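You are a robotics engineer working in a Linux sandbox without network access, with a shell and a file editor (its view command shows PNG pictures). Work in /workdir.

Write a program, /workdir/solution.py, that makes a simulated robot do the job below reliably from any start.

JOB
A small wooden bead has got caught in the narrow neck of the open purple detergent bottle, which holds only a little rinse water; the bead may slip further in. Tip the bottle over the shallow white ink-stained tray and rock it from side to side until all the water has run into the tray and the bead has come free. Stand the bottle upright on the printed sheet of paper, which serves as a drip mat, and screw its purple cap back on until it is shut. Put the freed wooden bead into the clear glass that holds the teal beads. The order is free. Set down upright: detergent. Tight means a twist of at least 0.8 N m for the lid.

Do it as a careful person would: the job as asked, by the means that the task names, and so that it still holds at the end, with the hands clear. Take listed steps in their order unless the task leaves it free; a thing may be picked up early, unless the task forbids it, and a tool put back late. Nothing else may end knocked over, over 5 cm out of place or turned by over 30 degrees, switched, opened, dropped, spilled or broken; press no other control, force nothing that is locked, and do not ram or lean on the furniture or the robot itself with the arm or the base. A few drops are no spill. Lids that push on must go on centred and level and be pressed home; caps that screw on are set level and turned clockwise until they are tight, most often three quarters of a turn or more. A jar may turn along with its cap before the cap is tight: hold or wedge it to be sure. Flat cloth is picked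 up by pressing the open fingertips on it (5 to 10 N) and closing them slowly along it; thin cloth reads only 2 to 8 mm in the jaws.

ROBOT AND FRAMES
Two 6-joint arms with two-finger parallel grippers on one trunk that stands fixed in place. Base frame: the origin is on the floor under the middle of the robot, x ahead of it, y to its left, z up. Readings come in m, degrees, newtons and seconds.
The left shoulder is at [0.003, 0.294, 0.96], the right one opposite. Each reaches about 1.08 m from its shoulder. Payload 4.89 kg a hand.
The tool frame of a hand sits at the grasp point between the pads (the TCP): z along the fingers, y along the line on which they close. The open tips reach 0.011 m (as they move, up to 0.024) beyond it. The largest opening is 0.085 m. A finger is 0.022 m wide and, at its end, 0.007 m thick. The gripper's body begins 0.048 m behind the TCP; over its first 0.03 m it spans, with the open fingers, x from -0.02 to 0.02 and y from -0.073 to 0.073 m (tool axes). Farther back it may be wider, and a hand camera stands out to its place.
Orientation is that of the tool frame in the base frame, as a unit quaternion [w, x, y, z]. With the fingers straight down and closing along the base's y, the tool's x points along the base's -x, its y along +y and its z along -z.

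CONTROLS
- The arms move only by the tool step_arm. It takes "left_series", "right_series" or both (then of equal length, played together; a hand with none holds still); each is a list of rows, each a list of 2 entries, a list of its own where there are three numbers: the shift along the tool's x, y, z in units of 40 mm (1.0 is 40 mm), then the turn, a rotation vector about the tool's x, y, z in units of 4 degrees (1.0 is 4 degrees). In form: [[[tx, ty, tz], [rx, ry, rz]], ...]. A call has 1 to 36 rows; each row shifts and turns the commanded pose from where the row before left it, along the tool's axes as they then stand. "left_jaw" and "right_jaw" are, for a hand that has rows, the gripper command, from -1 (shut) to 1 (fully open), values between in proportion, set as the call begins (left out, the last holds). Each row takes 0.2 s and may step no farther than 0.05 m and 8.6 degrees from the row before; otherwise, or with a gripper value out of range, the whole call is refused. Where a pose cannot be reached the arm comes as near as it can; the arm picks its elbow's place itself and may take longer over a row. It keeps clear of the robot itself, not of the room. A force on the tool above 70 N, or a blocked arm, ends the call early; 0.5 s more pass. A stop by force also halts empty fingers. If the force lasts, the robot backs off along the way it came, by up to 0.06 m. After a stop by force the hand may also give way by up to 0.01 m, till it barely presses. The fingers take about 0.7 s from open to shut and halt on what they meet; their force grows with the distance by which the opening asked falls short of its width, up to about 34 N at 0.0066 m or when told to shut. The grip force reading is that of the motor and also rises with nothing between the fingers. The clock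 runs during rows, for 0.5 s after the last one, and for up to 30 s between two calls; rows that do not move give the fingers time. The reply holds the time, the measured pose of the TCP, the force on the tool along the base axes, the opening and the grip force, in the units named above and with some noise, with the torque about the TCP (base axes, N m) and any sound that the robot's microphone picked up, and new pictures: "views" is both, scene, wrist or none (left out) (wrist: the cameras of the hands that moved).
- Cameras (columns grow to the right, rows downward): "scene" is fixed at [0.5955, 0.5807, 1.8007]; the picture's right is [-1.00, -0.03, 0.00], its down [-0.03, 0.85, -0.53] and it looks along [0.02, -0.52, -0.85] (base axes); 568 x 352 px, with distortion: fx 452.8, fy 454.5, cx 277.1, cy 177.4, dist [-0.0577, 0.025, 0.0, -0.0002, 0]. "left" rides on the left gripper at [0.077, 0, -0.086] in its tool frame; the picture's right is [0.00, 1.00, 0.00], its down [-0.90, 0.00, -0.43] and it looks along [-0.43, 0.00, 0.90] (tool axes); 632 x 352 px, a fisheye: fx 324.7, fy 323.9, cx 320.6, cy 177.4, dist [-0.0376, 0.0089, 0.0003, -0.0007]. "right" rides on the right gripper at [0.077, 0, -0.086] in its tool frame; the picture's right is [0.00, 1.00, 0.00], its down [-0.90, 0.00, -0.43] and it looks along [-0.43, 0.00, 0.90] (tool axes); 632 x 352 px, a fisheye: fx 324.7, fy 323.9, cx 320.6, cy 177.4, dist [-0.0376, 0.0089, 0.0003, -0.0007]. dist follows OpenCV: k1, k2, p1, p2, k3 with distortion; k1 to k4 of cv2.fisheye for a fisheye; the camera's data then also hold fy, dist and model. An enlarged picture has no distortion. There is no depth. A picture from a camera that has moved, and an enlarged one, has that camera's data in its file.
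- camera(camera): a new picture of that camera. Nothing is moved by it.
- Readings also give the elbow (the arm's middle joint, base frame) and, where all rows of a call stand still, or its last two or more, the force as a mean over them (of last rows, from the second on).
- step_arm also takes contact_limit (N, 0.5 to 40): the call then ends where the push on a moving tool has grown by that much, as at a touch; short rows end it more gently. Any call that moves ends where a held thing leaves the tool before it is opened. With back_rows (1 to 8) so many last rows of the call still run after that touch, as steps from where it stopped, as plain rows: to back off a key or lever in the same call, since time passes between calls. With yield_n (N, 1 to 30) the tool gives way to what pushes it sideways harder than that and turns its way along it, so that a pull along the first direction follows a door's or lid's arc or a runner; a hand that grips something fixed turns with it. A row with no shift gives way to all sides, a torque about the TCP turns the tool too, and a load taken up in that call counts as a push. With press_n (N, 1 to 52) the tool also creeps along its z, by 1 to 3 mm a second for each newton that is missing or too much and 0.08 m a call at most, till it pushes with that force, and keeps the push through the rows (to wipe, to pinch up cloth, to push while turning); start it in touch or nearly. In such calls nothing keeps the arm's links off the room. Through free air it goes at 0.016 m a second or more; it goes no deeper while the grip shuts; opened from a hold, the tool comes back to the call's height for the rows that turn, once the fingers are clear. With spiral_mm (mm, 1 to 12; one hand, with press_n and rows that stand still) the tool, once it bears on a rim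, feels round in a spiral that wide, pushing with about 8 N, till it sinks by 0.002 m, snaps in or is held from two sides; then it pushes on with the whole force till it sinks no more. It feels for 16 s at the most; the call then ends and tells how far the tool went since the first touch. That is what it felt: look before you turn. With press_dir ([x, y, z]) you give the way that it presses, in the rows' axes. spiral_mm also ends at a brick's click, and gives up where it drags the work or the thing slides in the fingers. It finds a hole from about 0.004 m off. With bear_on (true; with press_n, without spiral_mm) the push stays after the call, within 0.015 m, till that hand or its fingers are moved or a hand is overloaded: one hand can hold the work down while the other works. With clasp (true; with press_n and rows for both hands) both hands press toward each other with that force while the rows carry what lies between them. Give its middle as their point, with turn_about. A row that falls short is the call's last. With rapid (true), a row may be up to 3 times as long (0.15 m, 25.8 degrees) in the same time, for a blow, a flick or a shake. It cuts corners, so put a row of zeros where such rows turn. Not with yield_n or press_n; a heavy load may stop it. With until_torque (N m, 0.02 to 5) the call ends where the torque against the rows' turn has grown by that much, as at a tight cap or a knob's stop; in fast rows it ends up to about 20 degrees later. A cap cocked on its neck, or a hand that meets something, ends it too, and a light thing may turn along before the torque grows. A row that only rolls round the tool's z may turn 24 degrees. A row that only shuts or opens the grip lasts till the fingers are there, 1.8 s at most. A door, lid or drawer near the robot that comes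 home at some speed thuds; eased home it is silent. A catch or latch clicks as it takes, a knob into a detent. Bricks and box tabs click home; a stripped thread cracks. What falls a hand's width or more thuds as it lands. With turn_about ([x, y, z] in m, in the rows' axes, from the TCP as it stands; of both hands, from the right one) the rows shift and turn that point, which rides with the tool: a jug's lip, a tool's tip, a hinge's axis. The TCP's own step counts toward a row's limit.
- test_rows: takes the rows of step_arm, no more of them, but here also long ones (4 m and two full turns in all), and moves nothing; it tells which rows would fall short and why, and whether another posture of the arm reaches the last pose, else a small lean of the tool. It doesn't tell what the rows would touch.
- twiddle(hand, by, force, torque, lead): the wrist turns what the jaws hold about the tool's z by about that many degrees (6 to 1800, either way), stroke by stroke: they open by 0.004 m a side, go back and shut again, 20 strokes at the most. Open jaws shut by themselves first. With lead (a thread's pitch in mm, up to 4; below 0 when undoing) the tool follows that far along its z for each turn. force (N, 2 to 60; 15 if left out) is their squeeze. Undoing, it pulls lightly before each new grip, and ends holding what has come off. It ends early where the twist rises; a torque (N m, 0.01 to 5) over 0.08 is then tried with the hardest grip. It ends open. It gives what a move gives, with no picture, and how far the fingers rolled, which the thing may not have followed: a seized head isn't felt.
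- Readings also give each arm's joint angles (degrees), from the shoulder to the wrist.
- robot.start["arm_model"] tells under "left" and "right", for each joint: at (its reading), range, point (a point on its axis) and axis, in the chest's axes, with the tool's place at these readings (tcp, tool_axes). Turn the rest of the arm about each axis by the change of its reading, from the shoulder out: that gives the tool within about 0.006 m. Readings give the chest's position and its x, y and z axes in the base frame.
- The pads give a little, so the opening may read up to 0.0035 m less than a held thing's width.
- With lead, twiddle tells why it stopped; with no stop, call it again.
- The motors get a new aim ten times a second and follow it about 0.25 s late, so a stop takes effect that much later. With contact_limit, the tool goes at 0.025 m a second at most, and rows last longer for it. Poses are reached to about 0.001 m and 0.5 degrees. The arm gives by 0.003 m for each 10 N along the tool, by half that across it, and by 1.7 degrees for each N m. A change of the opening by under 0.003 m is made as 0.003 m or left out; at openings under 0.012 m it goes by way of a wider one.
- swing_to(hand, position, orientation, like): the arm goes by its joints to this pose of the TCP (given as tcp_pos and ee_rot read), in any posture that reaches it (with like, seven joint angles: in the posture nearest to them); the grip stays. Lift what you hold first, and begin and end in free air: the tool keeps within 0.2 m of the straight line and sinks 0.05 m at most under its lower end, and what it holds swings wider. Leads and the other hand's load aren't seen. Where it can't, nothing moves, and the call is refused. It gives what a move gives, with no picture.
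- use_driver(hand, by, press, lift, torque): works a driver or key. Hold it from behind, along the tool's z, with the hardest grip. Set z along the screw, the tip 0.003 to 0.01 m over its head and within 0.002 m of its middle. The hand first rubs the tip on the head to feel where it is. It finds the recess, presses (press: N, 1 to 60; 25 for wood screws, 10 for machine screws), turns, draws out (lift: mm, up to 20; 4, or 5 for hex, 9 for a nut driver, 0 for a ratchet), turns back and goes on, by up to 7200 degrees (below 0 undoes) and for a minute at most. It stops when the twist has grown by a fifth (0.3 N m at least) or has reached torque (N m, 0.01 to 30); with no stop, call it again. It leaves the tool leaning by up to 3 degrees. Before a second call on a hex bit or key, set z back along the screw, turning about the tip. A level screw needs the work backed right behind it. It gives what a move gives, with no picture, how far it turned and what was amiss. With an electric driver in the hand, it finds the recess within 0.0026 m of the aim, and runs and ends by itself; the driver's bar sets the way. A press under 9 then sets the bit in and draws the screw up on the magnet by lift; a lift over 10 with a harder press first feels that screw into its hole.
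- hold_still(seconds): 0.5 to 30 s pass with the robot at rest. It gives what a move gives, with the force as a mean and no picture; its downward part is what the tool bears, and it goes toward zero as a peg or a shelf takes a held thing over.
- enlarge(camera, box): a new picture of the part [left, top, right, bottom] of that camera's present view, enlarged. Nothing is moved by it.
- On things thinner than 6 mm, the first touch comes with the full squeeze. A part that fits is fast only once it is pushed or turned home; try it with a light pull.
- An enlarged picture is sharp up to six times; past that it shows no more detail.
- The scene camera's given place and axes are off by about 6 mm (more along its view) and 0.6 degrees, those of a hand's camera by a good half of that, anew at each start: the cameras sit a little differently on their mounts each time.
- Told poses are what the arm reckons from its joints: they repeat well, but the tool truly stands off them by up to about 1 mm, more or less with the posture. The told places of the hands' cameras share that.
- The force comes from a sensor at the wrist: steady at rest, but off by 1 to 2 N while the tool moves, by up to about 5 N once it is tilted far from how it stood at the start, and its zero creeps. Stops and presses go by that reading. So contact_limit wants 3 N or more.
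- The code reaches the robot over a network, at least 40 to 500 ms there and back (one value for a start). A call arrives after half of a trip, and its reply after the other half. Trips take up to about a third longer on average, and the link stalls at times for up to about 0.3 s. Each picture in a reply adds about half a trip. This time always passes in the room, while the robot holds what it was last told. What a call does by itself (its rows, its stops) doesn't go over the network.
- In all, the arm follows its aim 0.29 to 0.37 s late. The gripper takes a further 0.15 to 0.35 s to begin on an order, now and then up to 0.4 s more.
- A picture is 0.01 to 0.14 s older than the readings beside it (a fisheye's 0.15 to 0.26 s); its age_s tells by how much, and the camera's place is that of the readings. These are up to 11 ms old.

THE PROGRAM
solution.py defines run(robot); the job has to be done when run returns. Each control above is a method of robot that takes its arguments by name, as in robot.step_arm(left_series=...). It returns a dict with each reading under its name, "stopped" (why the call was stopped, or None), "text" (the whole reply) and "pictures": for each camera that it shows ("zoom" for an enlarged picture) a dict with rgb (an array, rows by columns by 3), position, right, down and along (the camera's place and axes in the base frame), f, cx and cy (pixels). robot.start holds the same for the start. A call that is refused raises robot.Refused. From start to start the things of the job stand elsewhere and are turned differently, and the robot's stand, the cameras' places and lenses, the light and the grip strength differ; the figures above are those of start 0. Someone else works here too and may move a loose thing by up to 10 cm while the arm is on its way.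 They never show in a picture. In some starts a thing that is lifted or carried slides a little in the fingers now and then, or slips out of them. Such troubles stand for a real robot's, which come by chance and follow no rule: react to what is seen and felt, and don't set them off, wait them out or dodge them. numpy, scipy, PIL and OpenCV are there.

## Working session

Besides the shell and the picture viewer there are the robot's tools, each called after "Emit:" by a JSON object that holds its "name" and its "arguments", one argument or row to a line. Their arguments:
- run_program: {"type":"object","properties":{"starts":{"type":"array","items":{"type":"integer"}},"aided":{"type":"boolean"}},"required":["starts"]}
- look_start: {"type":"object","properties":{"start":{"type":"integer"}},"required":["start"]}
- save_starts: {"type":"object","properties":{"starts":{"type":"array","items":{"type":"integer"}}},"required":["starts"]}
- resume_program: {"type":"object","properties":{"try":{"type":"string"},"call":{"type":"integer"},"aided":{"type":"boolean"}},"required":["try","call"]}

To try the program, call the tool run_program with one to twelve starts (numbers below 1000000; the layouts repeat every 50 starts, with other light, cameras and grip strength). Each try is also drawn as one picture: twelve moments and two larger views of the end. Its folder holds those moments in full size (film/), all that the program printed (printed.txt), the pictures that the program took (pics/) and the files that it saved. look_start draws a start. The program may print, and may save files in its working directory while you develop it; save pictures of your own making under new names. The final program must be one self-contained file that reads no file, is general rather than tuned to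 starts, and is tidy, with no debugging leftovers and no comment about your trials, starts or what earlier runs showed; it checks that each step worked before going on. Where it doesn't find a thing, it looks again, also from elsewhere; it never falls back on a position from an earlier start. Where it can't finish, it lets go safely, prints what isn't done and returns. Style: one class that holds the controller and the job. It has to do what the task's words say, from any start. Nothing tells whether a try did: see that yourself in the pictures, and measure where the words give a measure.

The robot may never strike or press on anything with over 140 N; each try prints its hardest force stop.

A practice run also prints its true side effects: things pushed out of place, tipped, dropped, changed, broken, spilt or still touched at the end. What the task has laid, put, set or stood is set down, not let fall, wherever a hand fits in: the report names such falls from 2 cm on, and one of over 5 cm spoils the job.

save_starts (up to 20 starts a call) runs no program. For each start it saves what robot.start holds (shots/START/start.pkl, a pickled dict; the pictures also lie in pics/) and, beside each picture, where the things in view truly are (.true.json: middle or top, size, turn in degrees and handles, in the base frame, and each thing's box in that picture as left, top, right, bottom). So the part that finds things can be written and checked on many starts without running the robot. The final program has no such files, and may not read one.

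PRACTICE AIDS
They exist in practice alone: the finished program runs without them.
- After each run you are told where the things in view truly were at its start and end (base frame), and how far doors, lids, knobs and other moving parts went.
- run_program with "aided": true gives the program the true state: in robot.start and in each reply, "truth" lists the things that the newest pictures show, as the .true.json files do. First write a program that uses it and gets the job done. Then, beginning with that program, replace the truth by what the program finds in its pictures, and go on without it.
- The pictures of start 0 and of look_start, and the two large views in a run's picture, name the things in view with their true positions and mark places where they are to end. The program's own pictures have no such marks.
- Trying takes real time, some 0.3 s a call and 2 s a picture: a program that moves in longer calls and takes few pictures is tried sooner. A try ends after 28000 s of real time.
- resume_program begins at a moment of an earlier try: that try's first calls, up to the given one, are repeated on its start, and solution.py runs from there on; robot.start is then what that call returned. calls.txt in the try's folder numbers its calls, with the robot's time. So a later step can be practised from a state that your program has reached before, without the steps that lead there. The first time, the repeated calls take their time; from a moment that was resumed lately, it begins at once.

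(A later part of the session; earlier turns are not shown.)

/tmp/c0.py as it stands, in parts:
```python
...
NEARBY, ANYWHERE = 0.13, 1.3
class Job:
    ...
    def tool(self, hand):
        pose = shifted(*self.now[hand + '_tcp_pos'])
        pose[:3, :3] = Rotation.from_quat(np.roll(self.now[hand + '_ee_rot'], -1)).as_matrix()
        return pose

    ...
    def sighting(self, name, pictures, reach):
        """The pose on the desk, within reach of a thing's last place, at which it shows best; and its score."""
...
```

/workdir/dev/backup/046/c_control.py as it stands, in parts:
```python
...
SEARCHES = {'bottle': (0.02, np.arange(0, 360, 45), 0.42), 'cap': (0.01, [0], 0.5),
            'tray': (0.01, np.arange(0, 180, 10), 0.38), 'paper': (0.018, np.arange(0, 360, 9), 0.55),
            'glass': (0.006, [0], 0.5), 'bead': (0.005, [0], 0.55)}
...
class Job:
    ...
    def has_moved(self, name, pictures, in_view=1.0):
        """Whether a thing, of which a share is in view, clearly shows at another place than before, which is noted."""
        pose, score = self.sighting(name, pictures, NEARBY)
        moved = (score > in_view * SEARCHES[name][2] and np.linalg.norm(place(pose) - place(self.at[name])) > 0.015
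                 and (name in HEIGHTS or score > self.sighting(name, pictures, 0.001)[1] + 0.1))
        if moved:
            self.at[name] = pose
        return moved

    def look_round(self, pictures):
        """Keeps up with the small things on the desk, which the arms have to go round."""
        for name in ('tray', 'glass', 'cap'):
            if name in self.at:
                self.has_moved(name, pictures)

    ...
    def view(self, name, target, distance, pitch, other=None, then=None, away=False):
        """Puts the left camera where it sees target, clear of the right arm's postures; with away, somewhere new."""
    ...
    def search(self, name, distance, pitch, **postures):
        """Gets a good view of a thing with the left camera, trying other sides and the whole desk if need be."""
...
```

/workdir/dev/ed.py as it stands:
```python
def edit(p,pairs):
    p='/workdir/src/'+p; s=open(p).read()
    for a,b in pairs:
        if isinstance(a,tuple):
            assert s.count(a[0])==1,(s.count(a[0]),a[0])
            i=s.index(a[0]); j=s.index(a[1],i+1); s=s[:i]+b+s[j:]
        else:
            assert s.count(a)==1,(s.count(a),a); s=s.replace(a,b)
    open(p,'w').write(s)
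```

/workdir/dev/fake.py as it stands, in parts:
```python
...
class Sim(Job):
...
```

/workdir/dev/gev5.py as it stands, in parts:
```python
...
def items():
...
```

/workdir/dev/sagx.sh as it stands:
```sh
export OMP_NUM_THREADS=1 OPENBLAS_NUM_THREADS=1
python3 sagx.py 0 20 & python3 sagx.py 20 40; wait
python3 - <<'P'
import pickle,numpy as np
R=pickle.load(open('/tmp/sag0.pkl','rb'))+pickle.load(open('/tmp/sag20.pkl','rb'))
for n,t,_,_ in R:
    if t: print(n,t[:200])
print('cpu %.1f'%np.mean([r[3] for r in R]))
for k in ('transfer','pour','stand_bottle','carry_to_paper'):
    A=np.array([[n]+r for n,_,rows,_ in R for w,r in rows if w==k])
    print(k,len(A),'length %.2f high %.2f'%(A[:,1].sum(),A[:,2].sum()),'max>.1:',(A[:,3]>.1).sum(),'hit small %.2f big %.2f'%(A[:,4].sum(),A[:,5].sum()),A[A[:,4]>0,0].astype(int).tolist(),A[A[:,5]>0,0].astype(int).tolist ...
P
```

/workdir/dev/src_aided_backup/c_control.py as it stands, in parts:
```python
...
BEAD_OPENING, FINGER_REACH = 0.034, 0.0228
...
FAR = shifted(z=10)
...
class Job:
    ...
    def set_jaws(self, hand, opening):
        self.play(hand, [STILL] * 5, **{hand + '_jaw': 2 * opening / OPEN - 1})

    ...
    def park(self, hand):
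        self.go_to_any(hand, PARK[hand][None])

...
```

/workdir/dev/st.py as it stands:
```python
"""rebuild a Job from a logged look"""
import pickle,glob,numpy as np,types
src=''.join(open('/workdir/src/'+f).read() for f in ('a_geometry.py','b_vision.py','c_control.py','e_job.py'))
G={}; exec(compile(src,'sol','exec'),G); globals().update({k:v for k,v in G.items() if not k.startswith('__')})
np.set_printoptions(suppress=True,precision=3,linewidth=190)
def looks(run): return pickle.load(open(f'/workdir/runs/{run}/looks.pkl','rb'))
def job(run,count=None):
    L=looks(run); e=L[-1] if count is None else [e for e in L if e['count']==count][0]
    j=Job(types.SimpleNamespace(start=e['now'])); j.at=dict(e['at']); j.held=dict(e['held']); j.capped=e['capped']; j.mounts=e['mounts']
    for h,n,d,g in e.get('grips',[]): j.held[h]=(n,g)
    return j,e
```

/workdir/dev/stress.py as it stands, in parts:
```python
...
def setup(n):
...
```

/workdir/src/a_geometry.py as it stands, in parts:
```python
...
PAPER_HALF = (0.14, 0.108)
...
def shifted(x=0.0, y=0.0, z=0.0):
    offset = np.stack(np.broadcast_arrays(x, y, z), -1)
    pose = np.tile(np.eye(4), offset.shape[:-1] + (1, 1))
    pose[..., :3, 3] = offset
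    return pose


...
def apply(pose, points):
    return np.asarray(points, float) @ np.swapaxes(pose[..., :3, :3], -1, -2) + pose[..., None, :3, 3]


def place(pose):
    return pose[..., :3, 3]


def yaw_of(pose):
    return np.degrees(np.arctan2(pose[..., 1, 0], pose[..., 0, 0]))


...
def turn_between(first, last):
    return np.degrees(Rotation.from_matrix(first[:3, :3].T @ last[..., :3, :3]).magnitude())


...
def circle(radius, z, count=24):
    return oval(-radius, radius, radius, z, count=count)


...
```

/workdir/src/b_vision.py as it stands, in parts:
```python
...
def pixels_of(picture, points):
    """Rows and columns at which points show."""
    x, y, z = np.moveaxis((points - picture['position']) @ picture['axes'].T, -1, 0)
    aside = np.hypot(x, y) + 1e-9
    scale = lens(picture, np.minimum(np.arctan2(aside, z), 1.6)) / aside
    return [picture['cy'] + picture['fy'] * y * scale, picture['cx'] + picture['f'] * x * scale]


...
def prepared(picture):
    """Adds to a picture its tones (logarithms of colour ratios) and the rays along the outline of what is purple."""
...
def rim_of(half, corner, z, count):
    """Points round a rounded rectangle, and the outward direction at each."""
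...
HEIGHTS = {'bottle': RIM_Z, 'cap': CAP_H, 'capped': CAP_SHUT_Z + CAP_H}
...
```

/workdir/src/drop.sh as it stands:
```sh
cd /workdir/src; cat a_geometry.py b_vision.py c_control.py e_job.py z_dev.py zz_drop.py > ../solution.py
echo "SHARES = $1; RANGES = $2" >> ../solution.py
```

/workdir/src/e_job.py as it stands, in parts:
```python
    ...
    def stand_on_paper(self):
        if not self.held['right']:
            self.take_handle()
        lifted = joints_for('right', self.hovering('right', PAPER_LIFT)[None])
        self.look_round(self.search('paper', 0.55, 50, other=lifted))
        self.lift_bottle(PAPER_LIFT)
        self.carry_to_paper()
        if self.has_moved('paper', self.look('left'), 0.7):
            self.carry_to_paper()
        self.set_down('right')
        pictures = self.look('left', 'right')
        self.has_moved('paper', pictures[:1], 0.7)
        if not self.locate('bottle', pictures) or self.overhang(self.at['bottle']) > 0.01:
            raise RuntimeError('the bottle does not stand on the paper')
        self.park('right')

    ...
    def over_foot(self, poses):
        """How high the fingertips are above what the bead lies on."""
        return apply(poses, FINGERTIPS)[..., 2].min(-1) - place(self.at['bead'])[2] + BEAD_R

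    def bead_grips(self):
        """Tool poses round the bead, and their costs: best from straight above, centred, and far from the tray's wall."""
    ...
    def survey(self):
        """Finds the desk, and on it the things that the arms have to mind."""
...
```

```bash
cd /workdir/dev; export OMP_NUM_THREADS=1 OPENBLAS_NUM_THREADS=1; python3 - <<'E'
from st import *
import cv2
L=looks('050_start160'); ims=[]
first=[e for e in L if 'paper' in e['at']][0]['at']['paper']
for e in L:
    if e['count']>=160 and any(s[0]=='paper' for s in e.get('sightings',[])):
        j=Job(types.SimpleNamespace(start=e['now'])); j.at=dict(e['at']); j.at['paper']=first
        p=prepared(e['shots']['left']); p=dict(p,position=place(j.tool('left'))+e['mounts']['left'][1]@p['axes'])
        a,s=j.sighting('paper',[p],NEARBY); b,s0=j.sighting('paper',[p],0.001)
        print(e['count'],'best %.2f'%s,((place(a)-place(first))*1000).round(),round(yaw_of(a)-yaw_of(first)),'old place %.2f'%s0,((place(b)-place(first))*1000).round(),e['true']['bottle']['centre'],e['true']['bottle'].get('tilt'))
        im=p['rgb'][...,::-1].copy()
        for P,c in ((a,(0,0,255)),(b,(0,255,0))):
            r,cc=pixels_of(p,apply(P,rim_of(PAPER_HALF,.005,0,48)[0]))
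            for y,x in zip(r,cc): cv2.circle(im,(int(x),int(y)),1,c,-1)
        ims.append(im)
ims=ims[:6]
cv2.imwrite('/tmp/v.png',np.vstack([np.hstack(ims[i:i+2]) for i in range(0,len(ims)-1,2)]))
E
```

```text
163 best 0.27 [-32.  94.   0.] -95 old place 0.22 [3. 5. 0.] [0.982, -0.179, 0.882] 0
165 best 0.56 [86. 89.  0.] -181 old place 0.42 [14.  5.  0.] [0.982, -0.179, 0.882] 0
167 best 0.52 [92. 83.  0.] -183 old place 0.35 [6. 6. 0.] [0.982, -0.179, 0.882] 0
169 best 0.42 [88. 82.  0.] -179 old place 0.27 [5. 1. 0.] [0.982, -0.179, 0.882] 0
171 best 0.56 [83. 93.  0.] -176 old place 0.34 [6. 5. 0.] [0.982, -0.179, 0.882] 0
173 best 0.61 [79. 95.  0.] -176 old place 0.42 [6. 7. 0.] [0.982, -0.179, 0.882] 0
177 best 0.45 [4. 9. 0.] -3 old place 0.45 [4. 9. 0.] [1.116, -0.122, 0.957] 1
184 best 0.13 [-49. 130.   0.] -97 old place 0.11 [-22.  20.   0.] [1.116, -0.124, 0.882] 0
```

View /tmp/v.png

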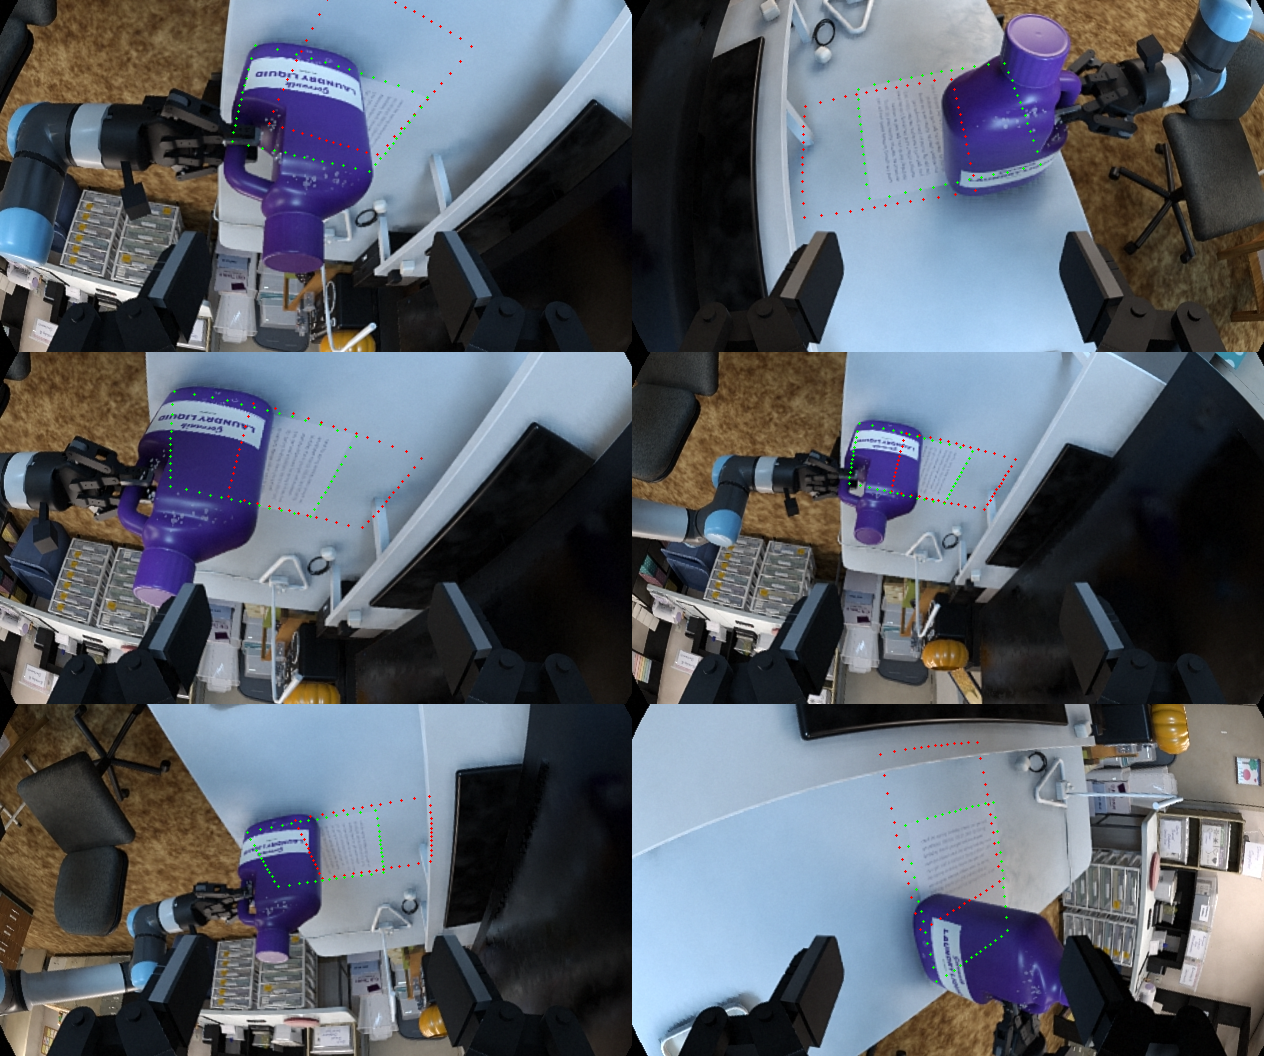

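```bash
cd /workdir/dev; export OMP_NUM_THREADS=1 OPENBLAS_NUM_THREADS=1; python3 - <<'E'
from ed import edit
edit('c_control.py',[
(("        moved = (score > in_view","        if moved:"),'''        moved = (score > in_view * SEARCHES[name][2] and np.linalg.norm(place(pose) - place(self.at[name])) > 0.015
                 and (name in HEIGHTS or score > self.sighting(name, pictures, 0.001)[1] + 0.1)
                 and (name != 'paper' or turn_between(self.at[name], pose) < 90))       # half hidden, it fits turned round
'''),
])
edit('e_job.py',[
("""        self.look_round(self.search('paper', 0.55, 50, other=lifted))
""","""        if 'paper' in self.at:      # by now the bottle may hide it
            self.view('paper', place(self.at['paper']), 0.55, 50, lifted)
        else:
            self.look_round(self.search('paper', 0.55, 50, other=lifted))
"""),
])
E
python3 - <<'E'
from stress import *
np.set_printoptions(suppress=True,precision=3,linewidth=170)
for n in (29,43,88):
    f,name=setup(n); D=np.linalg.inv(f.desk)
    print(n,name,{k:place(D@P)[:2].round(3).tolist() for k,P in f.P.items()})
f,name=setup(88); j=Sim(f); j.survey(); j.at['bead']=shifted(*place(f.P['bead'])); j.at['bottle']=FAR; j.at.pop('cap'); j.park('right'); j.set_jaws('left',BEAD_OPENING)
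P,c=j.bead_grips(); i=np.argsort(c)[:4]; print(len(c),c[i],j.over_foot(P[i]),P[i,2,2])
E
```

```text
29 tray {'bottle': [0.571, 0.341], 'tray': [0.136, 0.377], 'glass': [0.176, 0.099], 'cap': [0.518, 0.07], 'bead': [0.175, 0.43], 'paper': [0.883, 0.165]}
43 glass {'bottle': [0.645, 0.246], 'tray': [0.413, 0.244], 'glass': [0.407, 0.072], 'cap': [0.518, 0.07], 'bead': [0.394, 0.253], 'paper': [0.883, 0.165]}
88 cap {'bottle': [0.662, 0.145], 'tray': [0.36, 0.345], 'glass': [0.191, 0.117], 'cap': [0.519, 0.129], 'bead': [0.412, 0.383], 'paper': [0.883, 0.165]}
2 [16.688 16.859] [0.002 0.002] [-0.707 -0.707]
```

```bash
cd /workdir; wc -l src/*; ls runs | tail -20
```

```text
  248 src/a_geometry.py
  277 src/b_vision.py
  383 src/c_control.py
    1 src/dev.sh
    2 src/drop.sh
  673 src/e_job.py
    1 src/final.sh
  117 src/z_dev.py
   37 src/zz_drop.py
 1739 total
047_start84
047_start85
047_start86
047_start87
047_start88
047_start89
048_start87
049_start86
050_start154
050_start155
050_start156
050_start157
050_start158
050_start159
050_start160
050_start161
050_start162
050_start163
050_start164
050_start165
```

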